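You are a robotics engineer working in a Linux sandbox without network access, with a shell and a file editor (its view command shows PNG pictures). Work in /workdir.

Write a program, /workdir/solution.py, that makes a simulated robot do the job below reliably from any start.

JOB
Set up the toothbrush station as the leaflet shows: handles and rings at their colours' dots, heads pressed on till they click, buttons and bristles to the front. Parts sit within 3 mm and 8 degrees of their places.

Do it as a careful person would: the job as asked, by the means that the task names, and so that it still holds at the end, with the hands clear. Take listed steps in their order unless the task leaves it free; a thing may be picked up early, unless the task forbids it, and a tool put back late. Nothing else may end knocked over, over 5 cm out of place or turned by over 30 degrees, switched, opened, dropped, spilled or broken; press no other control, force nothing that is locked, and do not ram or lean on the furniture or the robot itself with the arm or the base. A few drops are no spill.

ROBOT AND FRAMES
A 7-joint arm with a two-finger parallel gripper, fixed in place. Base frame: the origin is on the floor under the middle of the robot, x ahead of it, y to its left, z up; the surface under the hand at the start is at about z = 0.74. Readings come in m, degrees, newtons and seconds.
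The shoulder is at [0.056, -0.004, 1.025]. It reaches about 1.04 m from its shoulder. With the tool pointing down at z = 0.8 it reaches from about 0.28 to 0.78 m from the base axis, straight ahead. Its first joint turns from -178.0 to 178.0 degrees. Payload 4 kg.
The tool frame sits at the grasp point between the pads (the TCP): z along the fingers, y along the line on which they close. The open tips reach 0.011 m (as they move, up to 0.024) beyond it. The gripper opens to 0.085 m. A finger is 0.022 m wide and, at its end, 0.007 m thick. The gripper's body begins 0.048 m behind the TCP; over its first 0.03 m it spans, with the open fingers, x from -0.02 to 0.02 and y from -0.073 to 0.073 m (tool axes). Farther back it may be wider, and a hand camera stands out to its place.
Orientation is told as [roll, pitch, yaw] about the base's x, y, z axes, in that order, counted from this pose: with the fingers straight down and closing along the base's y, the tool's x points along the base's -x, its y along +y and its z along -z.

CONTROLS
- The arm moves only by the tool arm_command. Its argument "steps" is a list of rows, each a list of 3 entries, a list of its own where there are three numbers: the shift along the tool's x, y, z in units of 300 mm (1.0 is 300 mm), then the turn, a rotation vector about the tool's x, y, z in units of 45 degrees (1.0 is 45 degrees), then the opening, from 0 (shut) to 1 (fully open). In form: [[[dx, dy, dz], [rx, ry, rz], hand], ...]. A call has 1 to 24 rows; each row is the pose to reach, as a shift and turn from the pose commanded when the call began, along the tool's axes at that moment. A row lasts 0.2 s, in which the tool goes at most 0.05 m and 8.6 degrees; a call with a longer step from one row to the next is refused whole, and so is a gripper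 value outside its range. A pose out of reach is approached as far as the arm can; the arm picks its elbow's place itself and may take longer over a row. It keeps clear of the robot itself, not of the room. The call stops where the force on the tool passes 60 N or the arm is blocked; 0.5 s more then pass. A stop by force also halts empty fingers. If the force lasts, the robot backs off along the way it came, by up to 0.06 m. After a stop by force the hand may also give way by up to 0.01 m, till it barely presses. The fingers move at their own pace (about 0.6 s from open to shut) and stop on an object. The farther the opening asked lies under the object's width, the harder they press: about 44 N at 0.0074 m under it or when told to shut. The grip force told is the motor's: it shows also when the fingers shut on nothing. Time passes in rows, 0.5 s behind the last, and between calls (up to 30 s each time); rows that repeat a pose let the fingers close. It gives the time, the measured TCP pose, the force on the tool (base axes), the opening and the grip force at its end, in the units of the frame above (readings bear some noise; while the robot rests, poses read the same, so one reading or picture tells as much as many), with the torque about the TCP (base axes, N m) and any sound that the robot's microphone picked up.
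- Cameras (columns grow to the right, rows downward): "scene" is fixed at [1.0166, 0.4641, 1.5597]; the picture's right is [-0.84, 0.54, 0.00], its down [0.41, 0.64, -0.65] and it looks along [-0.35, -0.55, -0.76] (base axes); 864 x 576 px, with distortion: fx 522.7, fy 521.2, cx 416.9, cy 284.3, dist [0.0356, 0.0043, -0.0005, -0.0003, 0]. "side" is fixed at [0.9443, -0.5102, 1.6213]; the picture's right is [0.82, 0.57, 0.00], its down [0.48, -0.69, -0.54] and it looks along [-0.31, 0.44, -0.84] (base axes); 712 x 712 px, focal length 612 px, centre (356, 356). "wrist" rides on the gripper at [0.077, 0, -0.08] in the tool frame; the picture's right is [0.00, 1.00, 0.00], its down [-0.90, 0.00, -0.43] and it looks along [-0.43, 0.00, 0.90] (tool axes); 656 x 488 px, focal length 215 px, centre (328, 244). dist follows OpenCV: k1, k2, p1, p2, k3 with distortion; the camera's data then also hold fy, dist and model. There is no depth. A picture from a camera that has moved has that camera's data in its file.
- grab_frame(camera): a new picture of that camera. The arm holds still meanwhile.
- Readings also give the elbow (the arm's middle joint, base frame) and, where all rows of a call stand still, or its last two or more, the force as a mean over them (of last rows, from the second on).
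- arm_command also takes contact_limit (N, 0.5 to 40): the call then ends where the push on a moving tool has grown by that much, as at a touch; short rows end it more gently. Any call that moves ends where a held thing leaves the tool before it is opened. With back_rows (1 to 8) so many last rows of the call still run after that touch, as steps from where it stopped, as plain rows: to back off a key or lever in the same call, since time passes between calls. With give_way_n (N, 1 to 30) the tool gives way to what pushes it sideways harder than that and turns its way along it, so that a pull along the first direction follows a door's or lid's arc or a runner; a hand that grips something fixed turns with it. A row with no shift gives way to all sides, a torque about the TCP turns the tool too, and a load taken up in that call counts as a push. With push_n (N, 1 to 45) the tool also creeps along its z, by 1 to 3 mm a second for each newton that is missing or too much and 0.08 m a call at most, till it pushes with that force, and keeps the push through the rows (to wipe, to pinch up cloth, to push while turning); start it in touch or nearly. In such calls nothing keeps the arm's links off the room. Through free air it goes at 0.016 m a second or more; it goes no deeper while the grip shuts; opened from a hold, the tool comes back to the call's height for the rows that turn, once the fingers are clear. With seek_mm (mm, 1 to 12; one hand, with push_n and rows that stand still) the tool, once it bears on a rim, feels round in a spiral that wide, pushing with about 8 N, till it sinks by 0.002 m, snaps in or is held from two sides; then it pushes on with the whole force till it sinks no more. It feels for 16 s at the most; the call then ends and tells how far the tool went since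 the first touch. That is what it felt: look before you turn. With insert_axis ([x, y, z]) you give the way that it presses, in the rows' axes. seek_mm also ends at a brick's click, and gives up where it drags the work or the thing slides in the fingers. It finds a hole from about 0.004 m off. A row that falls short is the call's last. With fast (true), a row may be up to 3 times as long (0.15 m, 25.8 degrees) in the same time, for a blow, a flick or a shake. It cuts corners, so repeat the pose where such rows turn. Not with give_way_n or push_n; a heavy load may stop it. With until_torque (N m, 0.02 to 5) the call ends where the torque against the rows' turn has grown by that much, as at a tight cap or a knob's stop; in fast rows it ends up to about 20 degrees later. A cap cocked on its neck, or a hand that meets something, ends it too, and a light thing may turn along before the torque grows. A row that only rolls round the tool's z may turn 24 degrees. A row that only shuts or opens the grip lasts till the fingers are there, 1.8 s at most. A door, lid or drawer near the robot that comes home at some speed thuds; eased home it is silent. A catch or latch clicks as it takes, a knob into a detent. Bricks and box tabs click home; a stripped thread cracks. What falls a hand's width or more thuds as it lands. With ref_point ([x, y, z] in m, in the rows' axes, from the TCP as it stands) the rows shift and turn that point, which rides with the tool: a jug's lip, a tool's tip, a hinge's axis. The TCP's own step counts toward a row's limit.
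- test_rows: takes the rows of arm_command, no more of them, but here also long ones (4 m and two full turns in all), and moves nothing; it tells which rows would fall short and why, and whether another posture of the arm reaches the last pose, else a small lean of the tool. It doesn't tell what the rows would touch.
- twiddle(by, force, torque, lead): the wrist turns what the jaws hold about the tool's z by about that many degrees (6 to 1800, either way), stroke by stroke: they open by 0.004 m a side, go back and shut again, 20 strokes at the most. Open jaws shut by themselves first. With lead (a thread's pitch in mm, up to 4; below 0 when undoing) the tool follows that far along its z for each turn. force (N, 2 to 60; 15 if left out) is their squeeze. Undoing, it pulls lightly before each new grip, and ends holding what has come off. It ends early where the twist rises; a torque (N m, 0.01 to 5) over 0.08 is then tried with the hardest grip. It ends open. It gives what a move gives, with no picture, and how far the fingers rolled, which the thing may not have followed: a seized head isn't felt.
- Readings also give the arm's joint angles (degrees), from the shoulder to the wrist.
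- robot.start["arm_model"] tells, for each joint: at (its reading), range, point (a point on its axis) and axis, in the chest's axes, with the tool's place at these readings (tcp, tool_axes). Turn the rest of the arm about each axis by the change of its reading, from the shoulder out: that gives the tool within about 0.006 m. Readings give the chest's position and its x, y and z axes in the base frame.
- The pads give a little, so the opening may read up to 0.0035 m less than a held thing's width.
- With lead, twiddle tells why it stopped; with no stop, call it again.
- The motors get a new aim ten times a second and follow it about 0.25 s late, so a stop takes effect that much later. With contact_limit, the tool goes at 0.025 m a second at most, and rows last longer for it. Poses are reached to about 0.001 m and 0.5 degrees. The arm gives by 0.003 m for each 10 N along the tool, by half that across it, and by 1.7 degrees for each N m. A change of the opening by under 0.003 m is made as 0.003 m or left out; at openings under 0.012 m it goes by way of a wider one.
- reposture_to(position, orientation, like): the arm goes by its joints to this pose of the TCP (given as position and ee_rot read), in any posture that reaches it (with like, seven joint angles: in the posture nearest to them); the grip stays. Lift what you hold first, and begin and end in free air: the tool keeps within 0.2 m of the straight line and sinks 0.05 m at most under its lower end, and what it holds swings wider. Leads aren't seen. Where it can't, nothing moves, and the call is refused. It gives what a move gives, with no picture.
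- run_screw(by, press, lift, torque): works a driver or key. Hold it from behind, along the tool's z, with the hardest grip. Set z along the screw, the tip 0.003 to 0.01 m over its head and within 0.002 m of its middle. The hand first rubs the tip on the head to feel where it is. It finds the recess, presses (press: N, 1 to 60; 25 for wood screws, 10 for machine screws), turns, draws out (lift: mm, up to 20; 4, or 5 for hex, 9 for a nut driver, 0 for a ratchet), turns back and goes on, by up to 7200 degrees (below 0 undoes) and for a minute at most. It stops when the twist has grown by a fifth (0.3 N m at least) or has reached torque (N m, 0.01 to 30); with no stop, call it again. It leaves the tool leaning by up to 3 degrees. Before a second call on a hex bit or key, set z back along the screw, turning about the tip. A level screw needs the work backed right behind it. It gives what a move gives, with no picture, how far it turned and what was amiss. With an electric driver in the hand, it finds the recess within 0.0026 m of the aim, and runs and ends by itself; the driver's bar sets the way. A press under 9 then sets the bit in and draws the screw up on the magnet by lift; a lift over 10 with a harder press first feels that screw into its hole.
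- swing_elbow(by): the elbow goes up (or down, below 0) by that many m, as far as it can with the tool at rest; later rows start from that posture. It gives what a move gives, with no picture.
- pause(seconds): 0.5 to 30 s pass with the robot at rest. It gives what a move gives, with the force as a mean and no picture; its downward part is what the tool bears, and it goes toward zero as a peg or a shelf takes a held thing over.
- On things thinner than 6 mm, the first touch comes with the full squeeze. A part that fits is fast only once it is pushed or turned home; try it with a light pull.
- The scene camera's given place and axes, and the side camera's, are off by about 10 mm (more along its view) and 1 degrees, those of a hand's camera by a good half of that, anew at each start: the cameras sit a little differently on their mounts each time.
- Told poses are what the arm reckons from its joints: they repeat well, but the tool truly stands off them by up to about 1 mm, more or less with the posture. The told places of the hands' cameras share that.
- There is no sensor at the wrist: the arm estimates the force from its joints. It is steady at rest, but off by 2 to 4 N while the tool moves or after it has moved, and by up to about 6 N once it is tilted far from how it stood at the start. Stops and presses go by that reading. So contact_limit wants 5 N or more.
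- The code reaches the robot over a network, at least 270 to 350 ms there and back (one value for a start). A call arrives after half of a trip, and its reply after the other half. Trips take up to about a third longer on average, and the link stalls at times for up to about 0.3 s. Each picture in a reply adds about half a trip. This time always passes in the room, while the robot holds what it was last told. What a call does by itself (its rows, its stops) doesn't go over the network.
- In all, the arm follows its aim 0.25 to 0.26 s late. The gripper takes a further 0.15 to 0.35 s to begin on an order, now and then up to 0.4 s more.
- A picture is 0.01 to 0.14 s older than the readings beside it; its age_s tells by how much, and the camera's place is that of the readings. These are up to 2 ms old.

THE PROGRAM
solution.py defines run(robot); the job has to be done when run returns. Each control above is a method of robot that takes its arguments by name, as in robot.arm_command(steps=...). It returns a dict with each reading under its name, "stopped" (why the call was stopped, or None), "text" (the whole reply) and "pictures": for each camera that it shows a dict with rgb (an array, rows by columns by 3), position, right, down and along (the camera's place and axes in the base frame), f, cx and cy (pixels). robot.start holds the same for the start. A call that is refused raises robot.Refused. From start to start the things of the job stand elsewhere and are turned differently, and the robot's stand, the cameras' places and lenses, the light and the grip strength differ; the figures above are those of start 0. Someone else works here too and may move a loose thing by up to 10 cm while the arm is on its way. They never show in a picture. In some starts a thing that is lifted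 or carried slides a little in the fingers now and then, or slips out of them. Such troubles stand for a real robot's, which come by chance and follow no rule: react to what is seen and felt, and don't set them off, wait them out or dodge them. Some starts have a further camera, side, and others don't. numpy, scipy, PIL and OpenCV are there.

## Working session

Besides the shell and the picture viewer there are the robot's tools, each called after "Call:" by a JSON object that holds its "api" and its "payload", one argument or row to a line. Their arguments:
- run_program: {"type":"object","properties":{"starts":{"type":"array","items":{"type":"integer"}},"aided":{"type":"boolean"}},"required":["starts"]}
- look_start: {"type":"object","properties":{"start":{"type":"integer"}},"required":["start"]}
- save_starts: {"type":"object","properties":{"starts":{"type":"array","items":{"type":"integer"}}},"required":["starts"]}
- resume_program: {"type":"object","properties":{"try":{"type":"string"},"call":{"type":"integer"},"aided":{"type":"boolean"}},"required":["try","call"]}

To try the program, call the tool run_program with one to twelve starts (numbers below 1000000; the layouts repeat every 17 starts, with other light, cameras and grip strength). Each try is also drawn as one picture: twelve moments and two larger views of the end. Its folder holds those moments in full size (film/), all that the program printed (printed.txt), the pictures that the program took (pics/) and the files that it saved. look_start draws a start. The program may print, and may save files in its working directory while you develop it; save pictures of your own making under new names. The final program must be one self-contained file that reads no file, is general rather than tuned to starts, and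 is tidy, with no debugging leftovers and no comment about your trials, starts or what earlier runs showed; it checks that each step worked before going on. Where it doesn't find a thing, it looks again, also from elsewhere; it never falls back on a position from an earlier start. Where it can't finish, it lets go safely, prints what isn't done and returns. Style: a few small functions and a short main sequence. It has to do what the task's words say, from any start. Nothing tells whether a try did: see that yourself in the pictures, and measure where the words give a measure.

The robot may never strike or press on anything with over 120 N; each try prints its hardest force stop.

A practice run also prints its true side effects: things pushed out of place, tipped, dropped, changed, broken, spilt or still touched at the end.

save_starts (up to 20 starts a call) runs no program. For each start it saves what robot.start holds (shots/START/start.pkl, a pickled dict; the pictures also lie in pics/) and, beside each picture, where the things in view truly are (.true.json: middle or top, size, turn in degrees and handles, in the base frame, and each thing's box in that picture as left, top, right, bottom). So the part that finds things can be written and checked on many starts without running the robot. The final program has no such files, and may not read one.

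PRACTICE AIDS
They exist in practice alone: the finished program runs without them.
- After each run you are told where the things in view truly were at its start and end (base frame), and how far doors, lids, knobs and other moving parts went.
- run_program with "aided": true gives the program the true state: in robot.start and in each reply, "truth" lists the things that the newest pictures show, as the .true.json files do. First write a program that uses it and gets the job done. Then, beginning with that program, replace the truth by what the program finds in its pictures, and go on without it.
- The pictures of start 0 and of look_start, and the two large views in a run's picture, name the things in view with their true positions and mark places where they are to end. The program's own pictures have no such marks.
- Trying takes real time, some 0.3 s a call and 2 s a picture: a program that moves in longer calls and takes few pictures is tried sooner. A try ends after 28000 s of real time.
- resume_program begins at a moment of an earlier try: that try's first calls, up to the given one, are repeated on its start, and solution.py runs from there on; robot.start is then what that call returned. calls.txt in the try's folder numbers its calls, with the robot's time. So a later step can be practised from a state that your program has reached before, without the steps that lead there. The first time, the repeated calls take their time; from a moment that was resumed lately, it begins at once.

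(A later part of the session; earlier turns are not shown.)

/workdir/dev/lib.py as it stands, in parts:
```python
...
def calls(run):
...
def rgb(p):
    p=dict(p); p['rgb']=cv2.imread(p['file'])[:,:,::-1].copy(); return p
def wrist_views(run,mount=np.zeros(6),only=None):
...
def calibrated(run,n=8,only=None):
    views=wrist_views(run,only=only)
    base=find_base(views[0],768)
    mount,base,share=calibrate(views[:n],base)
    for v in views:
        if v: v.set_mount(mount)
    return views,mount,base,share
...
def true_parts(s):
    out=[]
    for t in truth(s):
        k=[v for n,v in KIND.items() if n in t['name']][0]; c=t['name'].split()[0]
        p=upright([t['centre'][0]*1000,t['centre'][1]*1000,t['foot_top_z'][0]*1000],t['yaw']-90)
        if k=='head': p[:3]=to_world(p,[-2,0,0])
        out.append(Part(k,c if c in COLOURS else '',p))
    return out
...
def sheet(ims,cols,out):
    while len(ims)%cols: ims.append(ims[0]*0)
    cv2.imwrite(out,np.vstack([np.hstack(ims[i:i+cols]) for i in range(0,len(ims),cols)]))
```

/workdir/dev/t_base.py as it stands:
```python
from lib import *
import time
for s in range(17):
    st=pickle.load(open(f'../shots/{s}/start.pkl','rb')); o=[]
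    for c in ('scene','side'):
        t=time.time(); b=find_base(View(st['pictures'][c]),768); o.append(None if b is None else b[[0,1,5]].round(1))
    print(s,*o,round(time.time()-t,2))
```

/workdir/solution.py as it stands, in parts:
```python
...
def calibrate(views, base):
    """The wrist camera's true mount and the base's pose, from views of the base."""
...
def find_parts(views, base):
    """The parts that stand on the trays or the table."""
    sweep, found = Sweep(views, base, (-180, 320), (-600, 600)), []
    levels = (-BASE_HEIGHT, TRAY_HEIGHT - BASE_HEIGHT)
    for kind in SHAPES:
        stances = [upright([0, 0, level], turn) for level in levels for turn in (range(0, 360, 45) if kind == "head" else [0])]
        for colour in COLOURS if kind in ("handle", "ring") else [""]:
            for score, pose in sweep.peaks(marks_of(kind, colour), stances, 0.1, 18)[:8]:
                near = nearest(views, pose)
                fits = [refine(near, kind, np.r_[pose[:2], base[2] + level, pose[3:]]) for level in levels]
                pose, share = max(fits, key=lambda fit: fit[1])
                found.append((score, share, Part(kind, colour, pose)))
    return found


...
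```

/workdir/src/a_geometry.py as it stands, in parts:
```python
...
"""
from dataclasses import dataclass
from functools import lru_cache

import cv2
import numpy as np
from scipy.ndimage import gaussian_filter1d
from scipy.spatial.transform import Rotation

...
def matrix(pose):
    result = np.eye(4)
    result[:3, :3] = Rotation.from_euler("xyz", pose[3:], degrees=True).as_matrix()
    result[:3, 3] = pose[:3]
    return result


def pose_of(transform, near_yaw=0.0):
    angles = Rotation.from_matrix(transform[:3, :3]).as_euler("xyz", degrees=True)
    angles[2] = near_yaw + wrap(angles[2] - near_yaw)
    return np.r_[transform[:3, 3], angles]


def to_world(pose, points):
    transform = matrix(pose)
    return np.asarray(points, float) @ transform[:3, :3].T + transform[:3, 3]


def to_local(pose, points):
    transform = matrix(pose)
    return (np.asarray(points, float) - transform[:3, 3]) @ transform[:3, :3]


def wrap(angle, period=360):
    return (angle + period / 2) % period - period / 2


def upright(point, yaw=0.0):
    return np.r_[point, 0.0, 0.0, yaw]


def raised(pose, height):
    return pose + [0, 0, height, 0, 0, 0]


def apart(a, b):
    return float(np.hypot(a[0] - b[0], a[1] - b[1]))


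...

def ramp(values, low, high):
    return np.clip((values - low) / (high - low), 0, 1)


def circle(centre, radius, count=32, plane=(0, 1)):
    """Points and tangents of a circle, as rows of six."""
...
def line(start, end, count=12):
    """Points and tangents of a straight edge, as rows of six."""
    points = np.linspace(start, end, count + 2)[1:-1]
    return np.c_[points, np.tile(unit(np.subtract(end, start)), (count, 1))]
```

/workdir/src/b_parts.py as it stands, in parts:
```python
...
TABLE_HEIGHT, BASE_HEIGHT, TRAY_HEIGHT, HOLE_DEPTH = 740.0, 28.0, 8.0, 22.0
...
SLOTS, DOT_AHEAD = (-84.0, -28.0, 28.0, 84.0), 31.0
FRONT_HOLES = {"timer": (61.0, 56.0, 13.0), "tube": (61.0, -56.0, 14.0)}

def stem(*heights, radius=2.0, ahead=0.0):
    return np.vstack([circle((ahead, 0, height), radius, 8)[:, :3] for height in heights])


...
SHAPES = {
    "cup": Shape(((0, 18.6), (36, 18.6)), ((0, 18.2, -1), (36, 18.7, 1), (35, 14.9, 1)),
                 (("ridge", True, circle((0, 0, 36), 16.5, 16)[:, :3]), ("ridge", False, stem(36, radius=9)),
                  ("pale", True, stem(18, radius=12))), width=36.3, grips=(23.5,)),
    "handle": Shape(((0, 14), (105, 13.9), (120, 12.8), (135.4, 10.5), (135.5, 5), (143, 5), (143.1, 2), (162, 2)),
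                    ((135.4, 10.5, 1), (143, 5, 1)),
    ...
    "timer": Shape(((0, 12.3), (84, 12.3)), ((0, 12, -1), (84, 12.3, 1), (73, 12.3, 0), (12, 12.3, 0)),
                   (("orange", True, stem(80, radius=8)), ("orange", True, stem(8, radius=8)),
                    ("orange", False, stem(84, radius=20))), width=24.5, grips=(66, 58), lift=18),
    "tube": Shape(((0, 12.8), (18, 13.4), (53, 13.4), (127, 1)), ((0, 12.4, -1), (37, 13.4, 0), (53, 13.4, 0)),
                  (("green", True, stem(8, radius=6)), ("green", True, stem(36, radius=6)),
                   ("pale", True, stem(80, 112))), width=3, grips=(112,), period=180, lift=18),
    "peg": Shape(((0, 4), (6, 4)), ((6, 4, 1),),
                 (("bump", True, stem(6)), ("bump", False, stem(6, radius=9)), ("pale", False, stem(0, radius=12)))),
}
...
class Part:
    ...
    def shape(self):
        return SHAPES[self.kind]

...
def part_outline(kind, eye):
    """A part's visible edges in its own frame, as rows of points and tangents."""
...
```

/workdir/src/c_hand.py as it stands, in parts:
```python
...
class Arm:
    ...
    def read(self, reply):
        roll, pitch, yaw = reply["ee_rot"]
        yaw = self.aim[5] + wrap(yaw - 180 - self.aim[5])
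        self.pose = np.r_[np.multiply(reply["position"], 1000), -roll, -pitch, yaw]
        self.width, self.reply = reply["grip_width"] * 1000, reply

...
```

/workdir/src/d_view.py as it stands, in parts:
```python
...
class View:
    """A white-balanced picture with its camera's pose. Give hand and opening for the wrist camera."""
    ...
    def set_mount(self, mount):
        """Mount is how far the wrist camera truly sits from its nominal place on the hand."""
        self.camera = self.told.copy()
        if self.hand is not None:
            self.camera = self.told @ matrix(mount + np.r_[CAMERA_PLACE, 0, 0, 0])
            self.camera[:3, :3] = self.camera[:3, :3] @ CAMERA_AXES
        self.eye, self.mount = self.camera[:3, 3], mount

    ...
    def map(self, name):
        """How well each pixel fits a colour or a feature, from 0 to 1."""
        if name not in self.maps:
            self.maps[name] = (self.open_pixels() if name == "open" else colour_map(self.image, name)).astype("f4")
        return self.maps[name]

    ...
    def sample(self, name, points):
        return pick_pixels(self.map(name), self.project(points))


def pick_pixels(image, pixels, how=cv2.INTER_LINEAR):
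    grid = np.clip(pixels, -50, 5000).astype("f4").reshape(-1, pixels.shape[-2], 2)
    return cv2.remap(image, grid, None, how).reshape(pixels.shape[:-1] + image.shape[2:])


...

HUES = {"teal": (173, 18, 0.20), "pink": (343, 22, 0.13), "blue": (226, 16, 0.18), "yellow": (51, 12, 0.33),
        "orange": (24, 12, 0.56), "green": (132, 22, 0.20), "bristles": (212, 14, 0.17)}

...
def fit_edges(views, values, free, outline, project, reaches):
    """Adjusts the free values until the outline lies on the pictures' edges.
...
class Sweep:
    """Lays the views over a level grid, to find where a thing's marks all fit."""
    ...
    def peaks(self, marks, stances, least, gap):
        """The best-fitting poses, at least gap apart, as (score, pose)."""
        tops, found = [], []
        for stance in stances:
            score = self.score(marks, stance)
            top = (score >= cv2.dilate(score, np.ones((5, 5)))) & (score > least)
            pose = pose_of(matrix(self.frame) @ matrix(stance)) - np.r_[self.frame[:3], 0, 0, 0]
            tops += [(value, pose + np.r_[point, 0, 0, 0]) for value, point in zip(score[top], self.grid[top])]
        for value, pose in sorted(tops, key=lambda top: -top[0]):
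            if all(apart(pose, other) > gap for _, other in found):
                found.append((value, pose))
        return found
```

View /workdir/v/a.png

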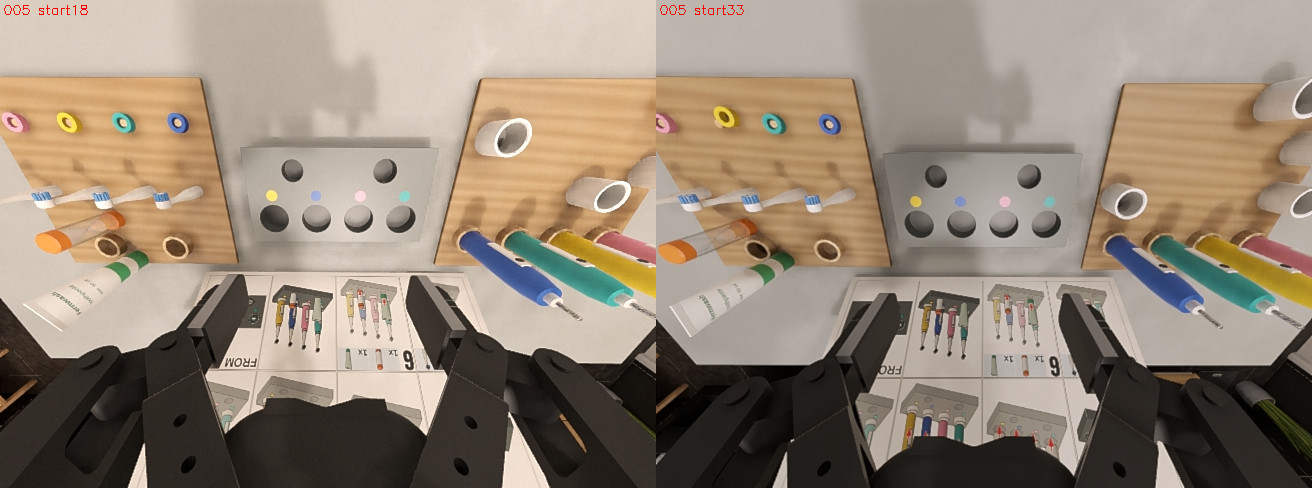

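```bash
cd /workdir && grep -o "the commanded pose now lies[^\"']*" runs/007_start0/log.txt | sort | uniq -c; grep -m1 -o "'stopped in row 4': .*" runs/007_start0/log.txt; cat > src/e_base.py <<'EOF'
# ---------------------------------------------------------------- finding the base

def base_outline(values=None, view=None):
    holes = [circle((0, y, 0), 19) for y in SLOTS] + [circle((DOT_AHEAD, y, 0), 7, 20) for y in SLOTS]
    return np.vstack(holes + [circle((x, y, 0), radius) for x, y, radius in FRONT_HOLES.values()])


def read_dots(views, pose, scale=1.0):
    """The colour of each slot's dot, and how well the third best of them fits."""
    spots = to_world(pose, [circle((DOT_AHEAD, y * scale, 0), 2.5, 8)[:, :3] for y in SLOTS])
    scores = np.mean([[view.sample(colour, spots).mean(1) for colour in COLOURS] for view in views], 0).T
    slots, colours = linear_sum_assignment(-scores)
    return [COLOURS[index] for index in colours], np.sort(scores[slots, colours])[1]


def base_likeness(view, pose, scale):
    """How well the view shows a row of dots on grey, with a dark hole behind each."""
    def brightness(x, y):
        spots = to_world(pose, circle((x, y * scale, 0), 12)[:, :3])
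        return np.mean(pick_pixels(view.image, view.project(spots))) + 1e-3

    grey = view.sample("pale", to_world(pose, line((DOT_AHEAD + 13, -100, 0), (DOT_AHEAD + 13, 100, 0))[:, :3])).mean()
    holes = np.mean([ramp(brightness(0, y) / brightness(DOT_AHEAD, y), 1.0, 0.8) for y in SLOTS])
    return read_dots([view], pose, scale)[1] * grey * holes


def find_base(view, height):
    """The base's rough pose, or None."""
    sweep = Sweep([view], upright([0, 0, height]), (-100, 1000), (-900, 900), 2.5)
    dots = [(colour, pose[:3]) for colour in COLOURS for _, pose in sweep.peaks(
        [(colour, True, stem(0, radius=3)), (colour, False, stem(0, radius=15))], [np.zeros(6)], 0.5, 15)[:8]]
    best, best_score = None, 0.45
    for (first, start), (last, end) in permutations(dots, 2):
        for low, high in ((SLOTS[0], SLOTS[3]), (SLOTS[0], SLOTS[2]), (SLOTS[1], SLOTS[3])):
            scale = apart(start, end) / (high - low)
            if first != last and 0.85 < scale < 1.15:
                yaw = np.degrees(np.arctan2(start[0] - end[0], end[1] - start[1]))
                pose = upright(to_world(upright(start, yaw), [-DOT_AHEAD, -low * scale, 0]), yaw)
                score = base_likeness(view, pose, scale)
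                if score > best_score:
                    best, best_score = pose, score
    return best


def fit_base(views, base, free, reaches):
    """Fits the wrist camera's mount (values 0 to 5) and the base's pose (6 to 11) to views of the base."""
    def project(values, view, points):
        view.set_mount(values[:6])
        return view.project(to_world(values[6:], points))

    values, share = fit_edges(views, np.r_[views[0].mount, base], free, base_outline, project, reaches)
    for view in views:
        view.set_mount(values[:6])
    return values[6:], share


EOF
python3 - <<'EOF'
s=open('src/a_geometry.py').read()
s=s.replace("from functools import lru_cache\n","from functools import lru_cache\nfrom itertools import permutations, product\n").replace("from scipy.spatial","from scipy.optimize import linear_sum_assignment\nfrom scipy.spatial")
s=s.replace('''def to_world(pose''','''def chain(*poses):
    """The last pose, given in the frame of the one before it, and so on, in the first one's frame."""
    return pose_of(reduce(np.matmul, map(matrix, poses)), sum(pose[5] for pose in poses))


def inverse(pose):
    return pose_of(np.linalg.inv(matrix(pose)), -pose[5])


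def to_world(pose''').replace("import lru_cache","import lru_cache, reduce")
s=s.replace('''def raised(''','''def spin(yaw):
    return upright([0, 0, 0], yaw)


def lean(pose):
    """The angle between a pose's z and the vertical."""
    return np.degrees(np.arccos(np.clip(matrix(pose)[2, 2], -1, 1)))


def raised(''')
open('src/a_geometry.py','w').write(s)
s=open('src/d_view.py').read()
s=s.replace('"pink": (343, 22, 0.13)','"pink": (339, 26, 0.13)')
s=s.replace("pose = pose_of(matrix(self.frame) @ matrix(stance)) - np.r_[self.frame[:3], 0, 0, 0]","pose = chain(spin(self.frame[5]), stance)")
open('src/d_view.py','w').write(s)
s=open('dev/lib.py').read()
s=s.replace("mount,base,share=calibrate(views[:n],base)","base,share=fit_base(views[:n],base,(0,1,2,3,4,5,6,7,8,11),(12,12,8,5,3,2,1.5,1.5)); mount=views[0].mount")
open('dev/lib.py','w').write(s)
EOF
cat > src/f_find.py <<'EOF'
# ---------------------------------------------------------------- finding the parts

def fit_part(views, part, free=(0, 1), reaches=(4, 2.5, 1.5, 1.5), frame=None):
    """Fits a part's pose to the edges in the views. Also returns the share of its edges found.

    Values 0 to 5 shift and turn the part in the frame; value 6 spins it about its own axis.
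    """
    frame = upright(part.pose[:3]) if frame is None else frame
    outer, inner = matrix(frame), np.linalg.inv(matrix(frame)) @ matrix(part.pose)

    def placed(values):
        return outer @ matrix(values[:6]) @ inner @ matrix(spin(values[6]))

    def outline(values, view):
        return part_outline(part.kind, (np.linalg.inv(placed(values)) @ np.r_[view.eye, 1])[:3])

    def project(values, view, points):
        transform = placed(values)
        return view.project(points @ transform[:3, :3].T + transform[:3, 3])

    free = [index for index in free if index < 6 or part.shape.period]
    values, share = fit_edges(views, np.zeros(7), free, outline, project, reaches)
    return replace(part, pose=pose_of(placed(values), part.pose[5])), share


def outline_map(view, part, name):
    return view.sample(name, to_world(part.pose, part_outline(part.kind, to_local(part.pose, view.eye))[:, :3]))


def shows(view, part):
    return outline_map(view, part, "open").mean() > 0.75


def refine(views, part):
    """Settles a part's place, and its turn from wherever that may be."""
    def edges(turned):
        return sum(outline_map(view, turned, "edges").sum() for view in views)

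    part, share = fit_part(views, part)
    if not part.shape.period or share < 0.3:
        return part, share
    turns = [replace(part, pose=chain(part.pose, spin(turn))) for turn in np.arange(0, part.shape.period, 6)]
    return max((fit_part(views, turned, (0, 1, 6)) for turned in sorted(turns, key=edges)[-3:]), key=lambda fit: fit[1])


def candidates(sweep, kind, colour, levels):
    """Likely standing parts of one kind, as (score, share, part)."""
    marks = [(colour if name == "own" else name, wanted, points) for name, wanted, points in SHAPES[kind].marks]
    stances = [upright([0, 0, level], turn) for level in levels for turn in (range(0, 360, 45) if kind == "head" else [0])]
    found = []
    for score, pose in sweep.peaks(marks, stances, 0.2, 18)[:8]:
        shown = [view for view in sweep.views if shows(view, Part(kind, colour, pose))]
        near = sorted(shown, key=lambda view: apart(view.eye, pose))[:4]
        if near:
            fits = [refine(near, Part(kind, colour, np.r_[pose[:2], sweep.frame[2] + level, pose[3:]])) for level in levels]
            part, share = max(fits, key=lambda fit: fit[1])
            found.append((score, share, part))
    return found


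def find_parts(views, base):
    """The parts that stand on the trays or the table."""
    sweep, found = Sweep(views, base, (-180, 320), (-600, 600)), []
    for kind in SHAPES:
        for colour in COLOURS if kind in ("handle", "ring") else [""]:
            found += candidates(sweep, kind, colour, (-BASE_HEIGHT, TRAY_HEIGHT - BASE_HEIGHT))
    return found


EOF
sed -i 's/from dataclasses import dataclass/from dataclasses import dataclass, replace/' src/a_geometry.py
cat > dev/t_find.py <<'EOF'
from lib import *
import time
st={}
for run in sys.argv[1:]:
    s=int(run.split('start')[1]); views,mount,base,share=calibrated(run); t=time.time()
    found=find_parts(views[5:6]+views[8:],base); T=true_parts(s)
    hs=[q for q in T if q.kind=='head']; hs.sort(key=lambda q:to_local(base,q.pose[:3])[1])
    T+=[Part('head','',hs[1].pose+(hs[1].pose-hs[0].pose)*k) for k in (1,2)]
    T+=[Part('peg','',chain(q.pose,upright([80,0,0]))) for q in T if q.kind=='head']
    hit=set()
    for score,share,p in found:
        m=[q for q in T if q.kind==p.kind and q.colour==p.colour and apart(q.pose,p.pose)<6]
        d=st.setdefault(p.kind,{'t':[],'f':[]})
        if m:
            e=p.pose-m[0].pose; hit.add(m[0]); d['t'].append((score,share,apart(p.pose,m[0].pose),abs(e[2]),abs(wrap(e[5],p.shape.period)) if p.shape.period else 0))
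        else: d['f'].append((round(float(score*share),2),round(float(score),2),round(float(share),2),s,to_local(base,p.pose[:3]).round().tolist()))
    print(run,round(time.time()-t,1),read_dots(views[:8],base),'missed',[str(q) for q in T if q not in hit])
for k,d in st.items():
    a=np.array(d['t']); print(k,len(a),'min',a.min(0)[:2].round(2),(a[:,0]*a[:,1]).min().round(2),'max err',a.max(0)[2:].round(1),'\n   false',sorted(d['f'])[::-1][:3])
EOF
cd dev; python3 t_base.py | tr '\n' ';' ; python3 -c "
from lib import *
for s in (18,33): print(find_base(wrist_views(f'../runs/008_start{s}')[0],768))"; python3 t_find.py ../runs/005* ../runs/008_start{20,24,26,31}
```

```text
     22 the commanded pose now lies on the row
'stopped in row 4': "the force on the tool changed by as much as was asked; the commanded pose now lies on the row's line, as far along as the tool got"}
0 [604.6  -9.3  -1.3] [592.1 -21.2  -1.3] 0.22;1 [536.5 -45.6   0. ] [546.5 -30.6   0. ] 0.19;2 [600.3 -18.    0.9] [591.5 -26.9   0. ] 0.21;3 [540.9  18.1   1.2] [582.8  25.8   0.9] 0.24;4 [544.6  58.1   1.2] [544.   62.5   0. ] 0.21;5 [539.  -77.5   0. ] [546.5 -82.5   0. ] 0.26;6 [599.  -76.2   0. ] [586.5 -75.    0. ] 0.2;7 [601.5   0.    0. ] [605.9 -43.2   1.3] 0.21;8 [607.8 -42.6   2.5] [601.5 -43.1   0. ] 0.2;9 [559. 110.   0.] [526.5 138.8   0. ] 0.24;10 [594.  -24.1  -1.7] [589.  -20.6   0. ] 0.22;11 [555.3 -91.7   0.9] [536.5 -74.4   0. ] 0.24;12 [ 465.6 -373.1  -45. ] [ 465.8 -376.6  -45.6] 0.19;13 [523.4 -84.3  -1.3] [544.  -87.5   0. ] 0.2;14 [603.4  13.2  -1.3] [591.5  16.9   0. ] 0.23;15 [595.9 -93.1  -1.2] [589.6 -81.3   1.3] 0.22;16 [630.3  33.6   2.6] [594.   19.4   0. ] 0.22;[551.5 -30.  768.    0.    0.    0. ]
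[594.     21.875 768.      0.      0.      0.   ]
../runs/005_start0 9.5 (['teal', 'pink', 'blue', 'yellow'], np.float32(1.0)) missed ['peg']
../runs/005_start12 9.5 (['teal', 'pink', 'blue', 'yellow'], np.float32(1.0)) missed ['tube', 'peg']
../runs/005_start5 9.4 (['teal', 'pink', 'blue', 'yellow'], np.float32(1.0)) missed ['peg']
../runs/008_start20 9.4 (['teal', 'pink', 'blue', 'yellow'], np.float32(1.0)) missed ['tube', 'peg']
../runs/008_start24 9.6 (['teal', 'pink', 'blue', 'yellow'], np.float32(1.0)) missed []
../runs/008_start26 9.5 (['teal', 'pink', 'blue', 'yellow'], np.float32(1.0)) missed ['tube', 'timer']
../runs/008_start31 9.0 (['teal', 'pink', 'blue', 'yellow'], np.float32(1.0)) missed ['peg']
cup 28 min [0.64 0.92] 0.62 max err [1.6 0.4 0. ] 
   false [(0.21, 0.51, 0.42, 24, [-115.0, -116.0, -20.0]), (0.2, 0.52, 0.39, 24, [-121.0, -215.0, -28.0]), (0.19, 0.44, 0.43, 31, [-124.0, -75.0, -28.0])]
handle 28 min [0.75 0.81] 0.64 max err [1.2 0.4 1.7] 
   false []
ring 28 min [0.75 0.88] 0.68 max err [1.4 0.4 0. ] 
   false [(0.13, 0.27, 0.47, 24, [6.0, -382.0, -20.0]), (0.12, 0.26, 0.47, 24, [-12.0, -366.0, -28.0]), (0.12, 0.26, 0.46, 24, [-3.0, -246.0, -28.0])]
head 28 min [0.46 0.79] 0.37 max err [2.3 0.4 3.6] 
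   false [(0.21, 0.43, 0.49, 31, [-140.0, -24.0, -20.0]), (0.17, 0.38, 0.46, 24, [-129.0, -74.0, -28.0]), (0.15, 0.34, 0.44, 0, [-123.0, -41.0, -28.0])]
timer 6 min [0.27 0.75] 0.2 max err [1.6 0.4 0. ] 
   false []
tube 4 min [0.21 0.72] 0.15 max err [1.4 0.2 0.6] 
   false []
peg 23 min [0.55 0.63] 0.36 max err [6.  8.4 0. ] 
   false [(0.44, 0.67, 0.66, 12, [-20.0, -258.0, -28.0]), (0.42, 0.66, 0.63, 0, [-3.0, -318.0, -28.0]), (0.41, 0.65, 0.63, 20, [-57.0, 320.0, -20.0])]
```

```bash
cd /workdir/dev; cat > t_x.py <<'EOF'
from lib import *
ims=[]
for run in ('../runs/008_start26','../runs/005_start12','../runs/008_start20'):
    views,mount,base,share=calibrated(run); s=int(run.split('start')[1])
    T=[q for q in true_parts(s) if q.kind in('tube','timer')]
    for v in views[-5:]:
        c=v.project(np.mean([to_world(q.pose,[[0,0,50]]) for q in T],0))[0].astype(int)
        im=np.clip(v.image,0,1); m=np.dstack([v.map('orange'),v.map('green'),0*v.map('green')])
        ims.append(np.vstack([cv2.resize(cv2.getRectSubPix((x*255).astype('u1')[:,:,::-1].copy(),(200,130),c.astype(float)),None,fx=1.4,fy=1.4) for x in (im,m)]))
    for q in T:
        if q.kind=='timer':
            print([cv2.cvtColor(pick_pixels(v.image,v.project(to_world(q.pose,stem(84,radius=6)))).mean(0)[None,None],cv2.COLOR_RGB2HSV).round(2)[0,0].tolist() for v in views[-5:]])
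sheet(ims,5,'../v/a.png')
EOF
python3 t_x.py | sed -E 's/([0-9]\.[0-9]{2})[0-9]+/\1/g'
```

```text
[[27.20, 0.05, 0.38], [30.68, 0.50, 0.77], [31.71, 0.61, 0.89], [29.18, 0.62, 0.83], [30.87, 0.57, 0.88]]
[[29.79, 0.64, 0.89], [29.48, 0.61, 0.89], [28.03, 0.70, 0.81], [27.86, 0.47, 0.94], [26.44, 0.61, 0.81]]
[[15.21, 0.03, 0.34], [27.90, 0.73, 0.77], [26.62, 0.46, 0.88], [23.73, 0.31, 0.94], [30.30, 0.58, 0.91]]
```

View /workdir/v/a.png

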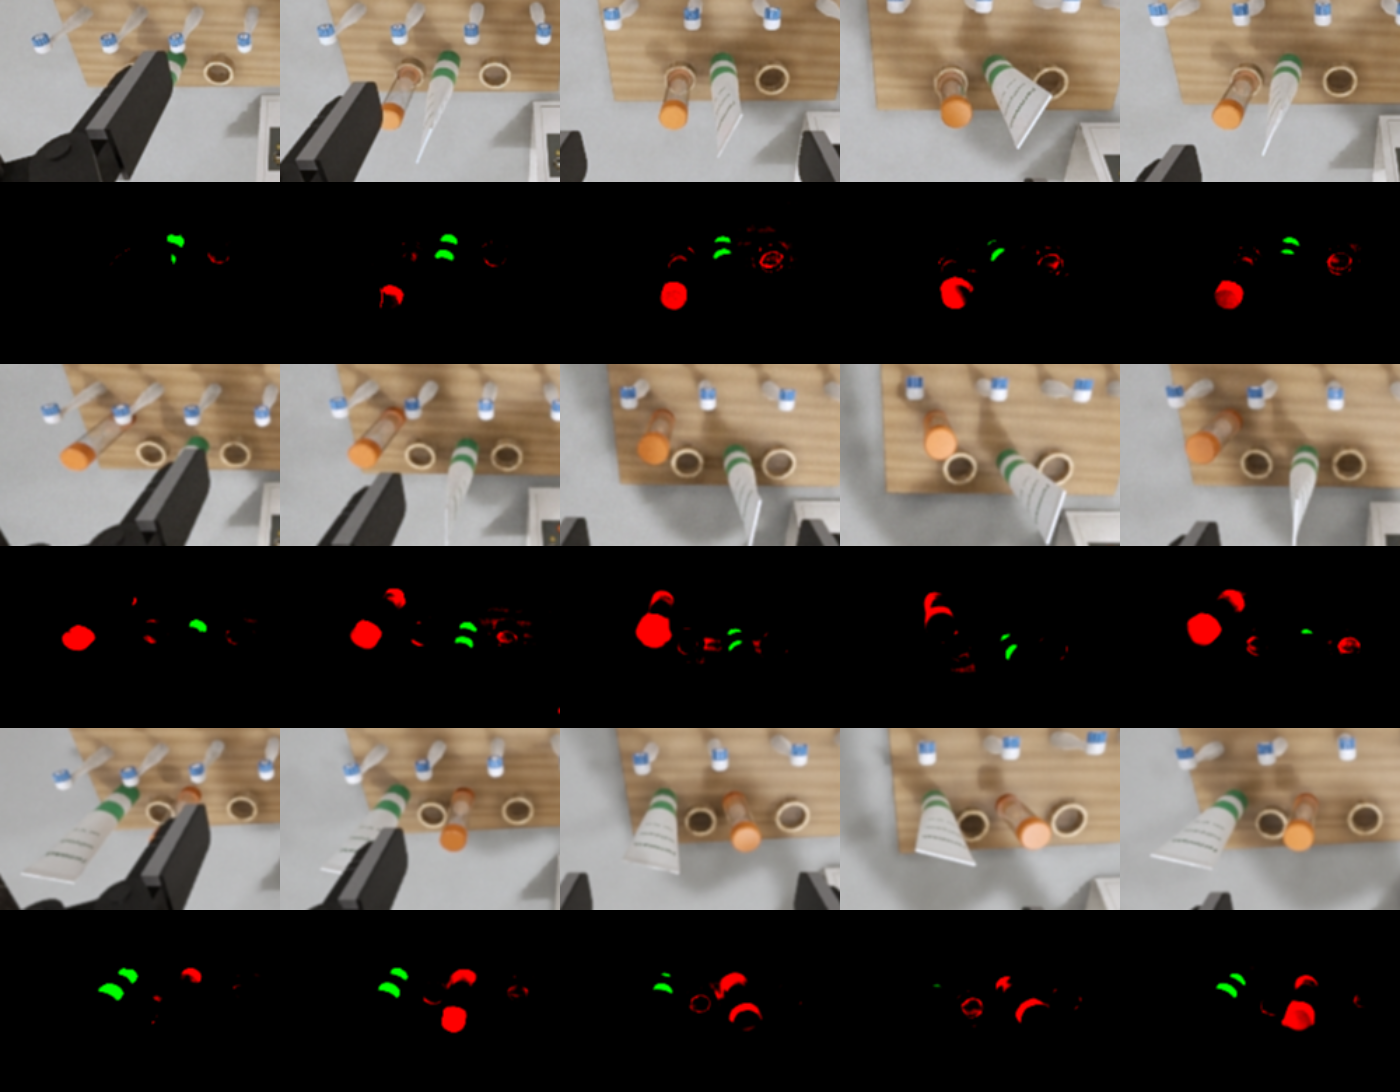

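```bash
cd /workdir && python3 - <<'EOF'
s=open('src/b_parts.py').read()
s=s.replace('''(("green", True, stem(8, radius=6)), ("green", True, stem(36, radius=6)),
                   ("pale", True, stem(80, 112)))''','''(("green", True, stem(8, radius=11)), ("green", True, stem(44, radius=11)),
                   ("pale", True, stem(80, 112)))''')
s=s.replace('''(("orange", True, stem(80, radius=8)), ("orange", True, stem(8, radius=8)),
                    ("orange", False, stem(84, radius=20)))''','''(("orange", True, stem(80, radius=9)), ("orange", True, stem(4, 80, radius=11)),
                    ("orange", False, stem(84, radius=18)))''')
open('src/b_parts.py','w').write(s)
s=open('src/d_view.py').read()
s=s.replace('"orange": (24, 12, 0.56), "green": (132, 22, 0.20)','"orange": (24, 12, 0.55), "green": (132, 24, 0.15)')
open('src/d_view.py','w').write(s)
s=open('src/f_find.py').read()
s=s.replace("stances, 0.2, 18)[:8]:","stances, 0.03, 14)[:10]:\n        if found and score < 0.25 * found[0][0]:\n            break")
open('src/f_find.py','w').write(s)
EOF
cd dev; python3 t_find.py ../runs/005* ../runs/008_start{20,24,26,31} | sed 's/(\[.*missed//'
```

```text
../runs/005_start0 10.8  ['peg']
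../runs/005_start12 11.5  ['peg']
../runs/005_start5 11.2  ['peg']
../runs/008_start20 10.0  ['peg']
../runs/008_start24 10.1  []
../runs/008_start26 10.4  []
../runs/008_start31 10.3  ['peg']
cup 28 min [0.64 0.92] 0.62 max err [1.6 0.4 0. ] 
   false [(0.21, 0.51, 0.42, 24, [-115.0, -116.0, -20.0]), (0.2, 0.52, 0.39, 24, [-121.0, -215.0, -28.0]), (0.19, 0.44, 0.43, 31, [-124.0, -75.0, -28.0])]
handle 28 min [0.75 0.81] 0.64 max err [1.2 0.4 1.7] 
   false []
ring 28 min [0.75 0.88] 0.68 max err [1.4 0.4 0. ] 
   false [(0.13, 0.33, 0.38, 31, [116.0, 404.0, -28.0]), (0.13, 0.31, 0.42, 0, [107.0, 339.0, -20.0]), (0.13, 0.3, 0.46, 12, [103.0, 190.0, -20.0])]
head 28 min [0.46 0.79] 0.37 max err [2.3 0.4 3.6] 
   false [(0.21, 0.43, 0.49, 31, [-140.0, -24.0, -20.0]), (0.19, 0.42, 0.45, 31, [-131.0, -36.0, -28.0]), (0.18, 0.36, 0.49, 24, [-140.0, -62.0, -20.0])]
timer 7 min [0.32 0.75] 0.24 max err [1.6 0.4 0. ] 
   false []
tube 7 min [0.05 0.72] 0.04 max err [1.4 0.4 0.9] 
   false [(0.03, 0.08, 0.41, 0, [-23.0, 205.0, -20.0]), (0.02, 0.07, 0.29, 31, [-14.0, 276.0, -28.0]), (0.02, 0.06, 0.37, 24, [-13.0, 275.0, -28.0])]
peg 23 min [0.55 0.63] 0.36 max err [6.  8.4 0. ] 
   false [(0.44, 0.67, 0.66, 12, [-20.0, -258.0, -28.0]), (0.42, 0.66, 0.63, 0, [-3.0, -318.0, -28.0]), (0.41, 0.65, 0.63, 20, [-57.0, 320.0, -20.0])]
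```

```bash
cd /workdir/dev; cat > t_x.py <<'EOF'
from lib import *
ims=[]
for run in ('../runs/008_start26','../runs/005_start12','../runs/008_start20','../runs/005_start5'):
    s=int(run.split('start')[1]); views,mount,base,share=calibrated(run)
    st=calls(run)[0][2]
    # rectify onto the assumed leaflet plane: foot at x=-100, leaning 30 deg back
    L=chain(base,np.array([-100,0,-28,0,-30,0.]))
    yy,zz=np.meshgrid(np.arange(-260,260,1.5),np.arange(350,-40,-1.5))
    P=to_world(L,np.dstack([0*yy,yy,zz]))
    row=[]
    for v in (View(rgb(st['pictures']['scene'])),views[1],views[3],views[0]):
        im=(np.clip(pick_pixels(v.image,v.project(P)),0,1)*255).astype('u1')[:,:,::-1].copy()
        cv2.rectangle(im,(int(50/1.5),int(38/1.5)),(int(470/1.5),int(350/1.5)),(0,0,255),1); ims.append(im)
sheet(ims,4,'../v/a.png')
EOF
python3 t_x.py
```

```text
(no output)
```

View /workdir/v/a.png

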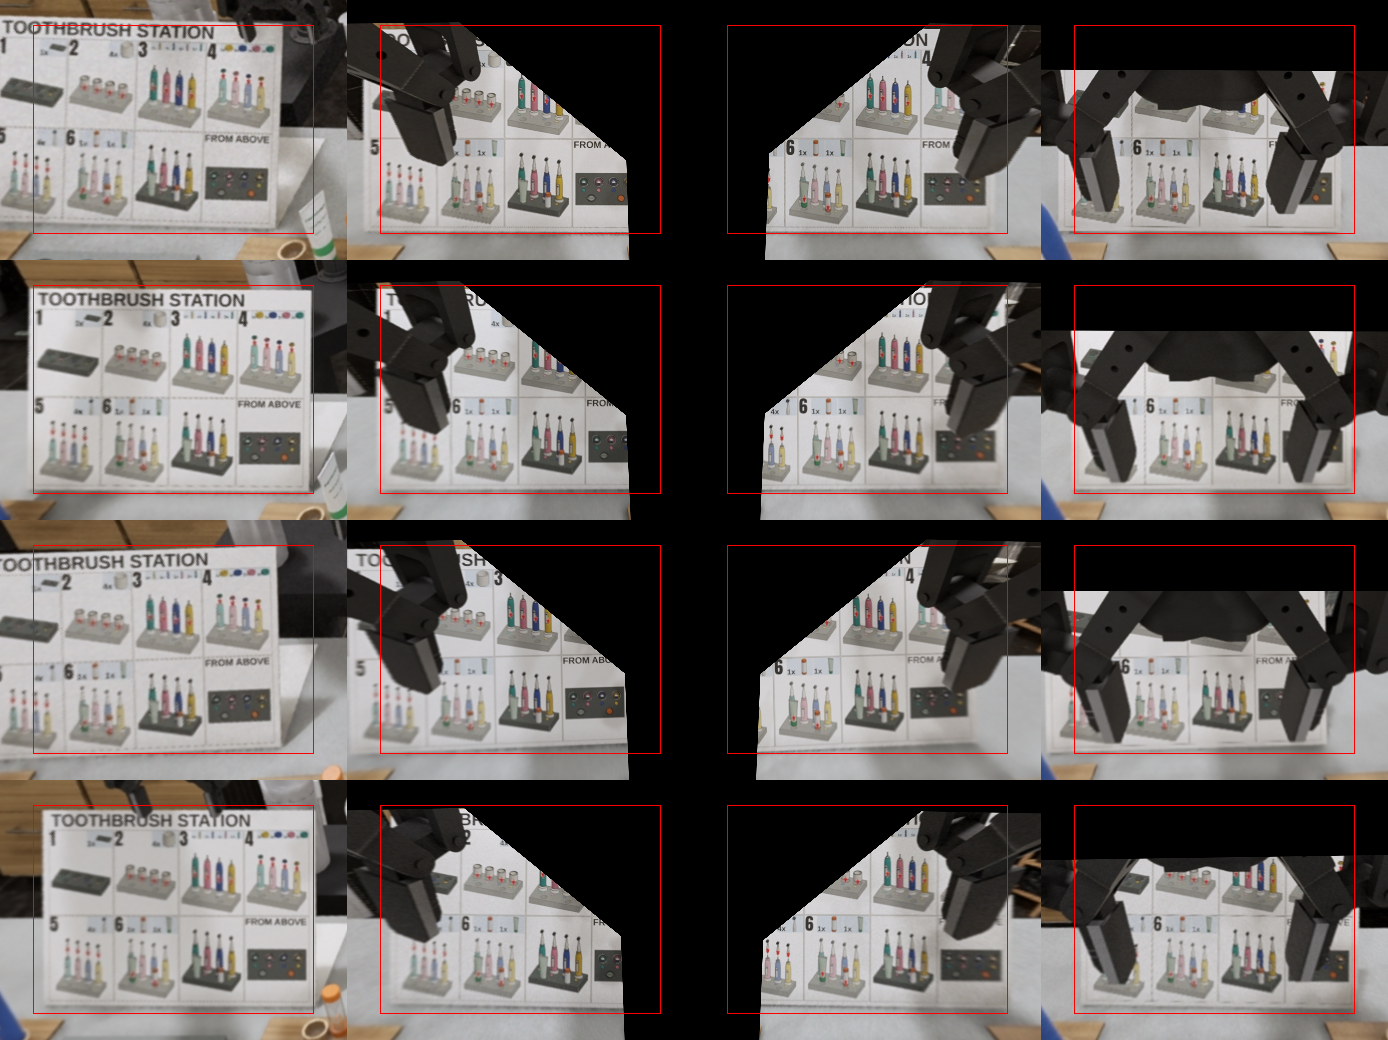

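```bash
cd /workdir && python3 - <<'EOF'
s=open('src/f_find.py').read()
s=s[:s.index('def candidates')]+'''def candidates(sweep, kind, colour, allowed):
    """The standing parts of one kind whose marks and edges fit, the best first."""
    marks = [(colour if name == "own" else name, wanted, points) for name, wanted, points in SHAPES[kind].marks]
    levels = (-BASE_HEIGHT, TRAY_HEIGHT - BASE_HEIGHT)
    stances = [upright([0, 0, level], turn) for level in levels for turn in (range(0, 360, 45) if kind == "head" else [0])]
    tops, found = [top for top in sweep.peaks(marks, stances, 0.02, 12) if allowed(top[1])][:10], []
    for score, pose in tops:
        shown = [view for view in sweep.views if shows(view, Part(kind, colour, pose))]
        near = sorted(shown, key=lambda view: apart(view.eye, pose))[:4]
        if near and score > 0.25 * tops[0][0]:
            fits = [refine(near, Part(kind, colour, np.r_[pose[:2], sweep.frame[2] + level, pose[3:]])) for level in levels]
            part, share = max(fits, key=lambda fit: fit[1])
            if share > 0.6 and all(apart(part.pose, other.pose) > 12 for _, other in found):
                found.append((share * score ** 0.3, part))
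    return [part for _, part in sorted(found, key=lambda entry: -entry[0])]


def find_parts(views, base, wanted):
    """The loose parts, at most as many of each (kind, colour) as wanted, and the pegs beside loose rings."""
    def off_base(pose):
        return box_gap(np.r_[pose[:2], base[2] - 1], base, *BASE_BOX) > 0

    def beside_ring(pose):
        return 12 < min(apart(pose, part.pose) for part in found if part.kind == "ring") < 34

    sweep, found = Sweep(views, base, (-180, 320), (-600, 600)), []
    for (kind, colour), count in wanted.items():
        found += candidates(sweep, kind, colour, off_base)[:count]
    if any(part.kind == "ring" for part in found):
        found += candidates(sweep, "peg", "", beside_ring)
    return found


'''
open('src/f_find.py','w').write(s)
s=open('src/a_geometry.py').read()
s=s.replace('''def ramp(''','''def box_gap(points, frame, low, high):
    """The distance from each point to a box that is given in the frame."""
    local = to_local(frame, points)
    return np.linalg.norm(local - np.clip(local, low, high), axis=-1)


def ramp(''').replace("from dataclasses","from collections import Counter\nfrom dataclasses")
open('src/a_geometry.py','w').write(s)
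s=open('src/b_parts.py').read()
s=s.replace('''

def stem''','''BASE_BOX = (-33, -115, -BASE_HEIGHT), (87, 115, 0)
# The room that the leaflet may take up: it stands behind the base and leans back.
LEAFLET_FRAME, LEAFLET_BOX = np.array([-88, 0, -BASE_HEIGHT, 0, -30, 0]), ((-40, -255, 0), (0, 255, 315))


def stem''',1)
s=s.replace('''("bump", True, stem(6)), ("bump", False, stem(6, radius=9)), ("pale", False, stem(0, radius=12)))''','''("bump", True, stem(6)), ("bump", False, stem(6, radius=8)))''')
open('src/b_parts.py','w').write(s)
EOF
cat > dev/t_find.py <<'EOF'
from lib import *
import time
ALL=Counter({('cup',''):4,('head',''):4,('timer',''):1,('tube',''):1,**{(k,c):1 for k in('handle','ring') for c in COLOURS}})
for run in sys.argv[1:]:
    s=int(run.split('start')[1]); views,mount,base,share=calibrated(run,only=range(19)); t=time.time()
    found=find_parts(views[5:6]+views[8:19],base,ALL); T=true_parts(s)
    pickle.dump((base,[(p.kind,p.colour,p.pose) for p in found]),open(f'layout{s%17}.pkl','wb'))
    hs=[q for q in T if q.kind=='head']; hs.sort(key=lambda q:to_local(base,q.pose[:3])[1])
    T+=[Part('head','',hs[1].pose+(hs[1].pose-hs[0].pose)*k) for k in (1,2)]
    T+=[p for p in [Part('peg','',chain(q.pose,upright([80,0,0]))) for q in T if q.kind=='head'] if 10<min(apart(p.pose,r.pose) for r in T if r.kind=='ring')<34]
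    hit=set(); false=[]
    for p in found:
        m=[q for q in T if q.kind==p.kind and q.colour==p.colour and apart(q.pose,p.pose)<4 and abs(q.pose[2]-p.pose[2])<3 and (not p.shape.period or abs(wrap(q.pose[5]-p.pose[5],p.shape.period))<5)]
        if m: hit.add(m[0])
        else: false.append((str(p),p.pose.round().tolist()))
    print(run,round(time.time()-t,1),len(found),'missed',[(str(q),q.pose.round().tolist()) for q in T if q not in hit],'false',false)
EOF
cd dev; python3 t_find.py ../runs/005* ../runs/008_start{20,24,26,31}
```

```text
../runs/005_start0 11.1 19 missed [] false []
../runs/005_start12 11.3 20 missed [] false []
../runs/005_start5 11.6 19 missed [] false []
../runs/008_start20 11.1 19 missed [] false []
../runs/008_start24 11.0 19 missed [] false []
../runs/008_start26 10.9 21 missed [] false []
../runs/008_start31 11.6 19 missed [] false []
```

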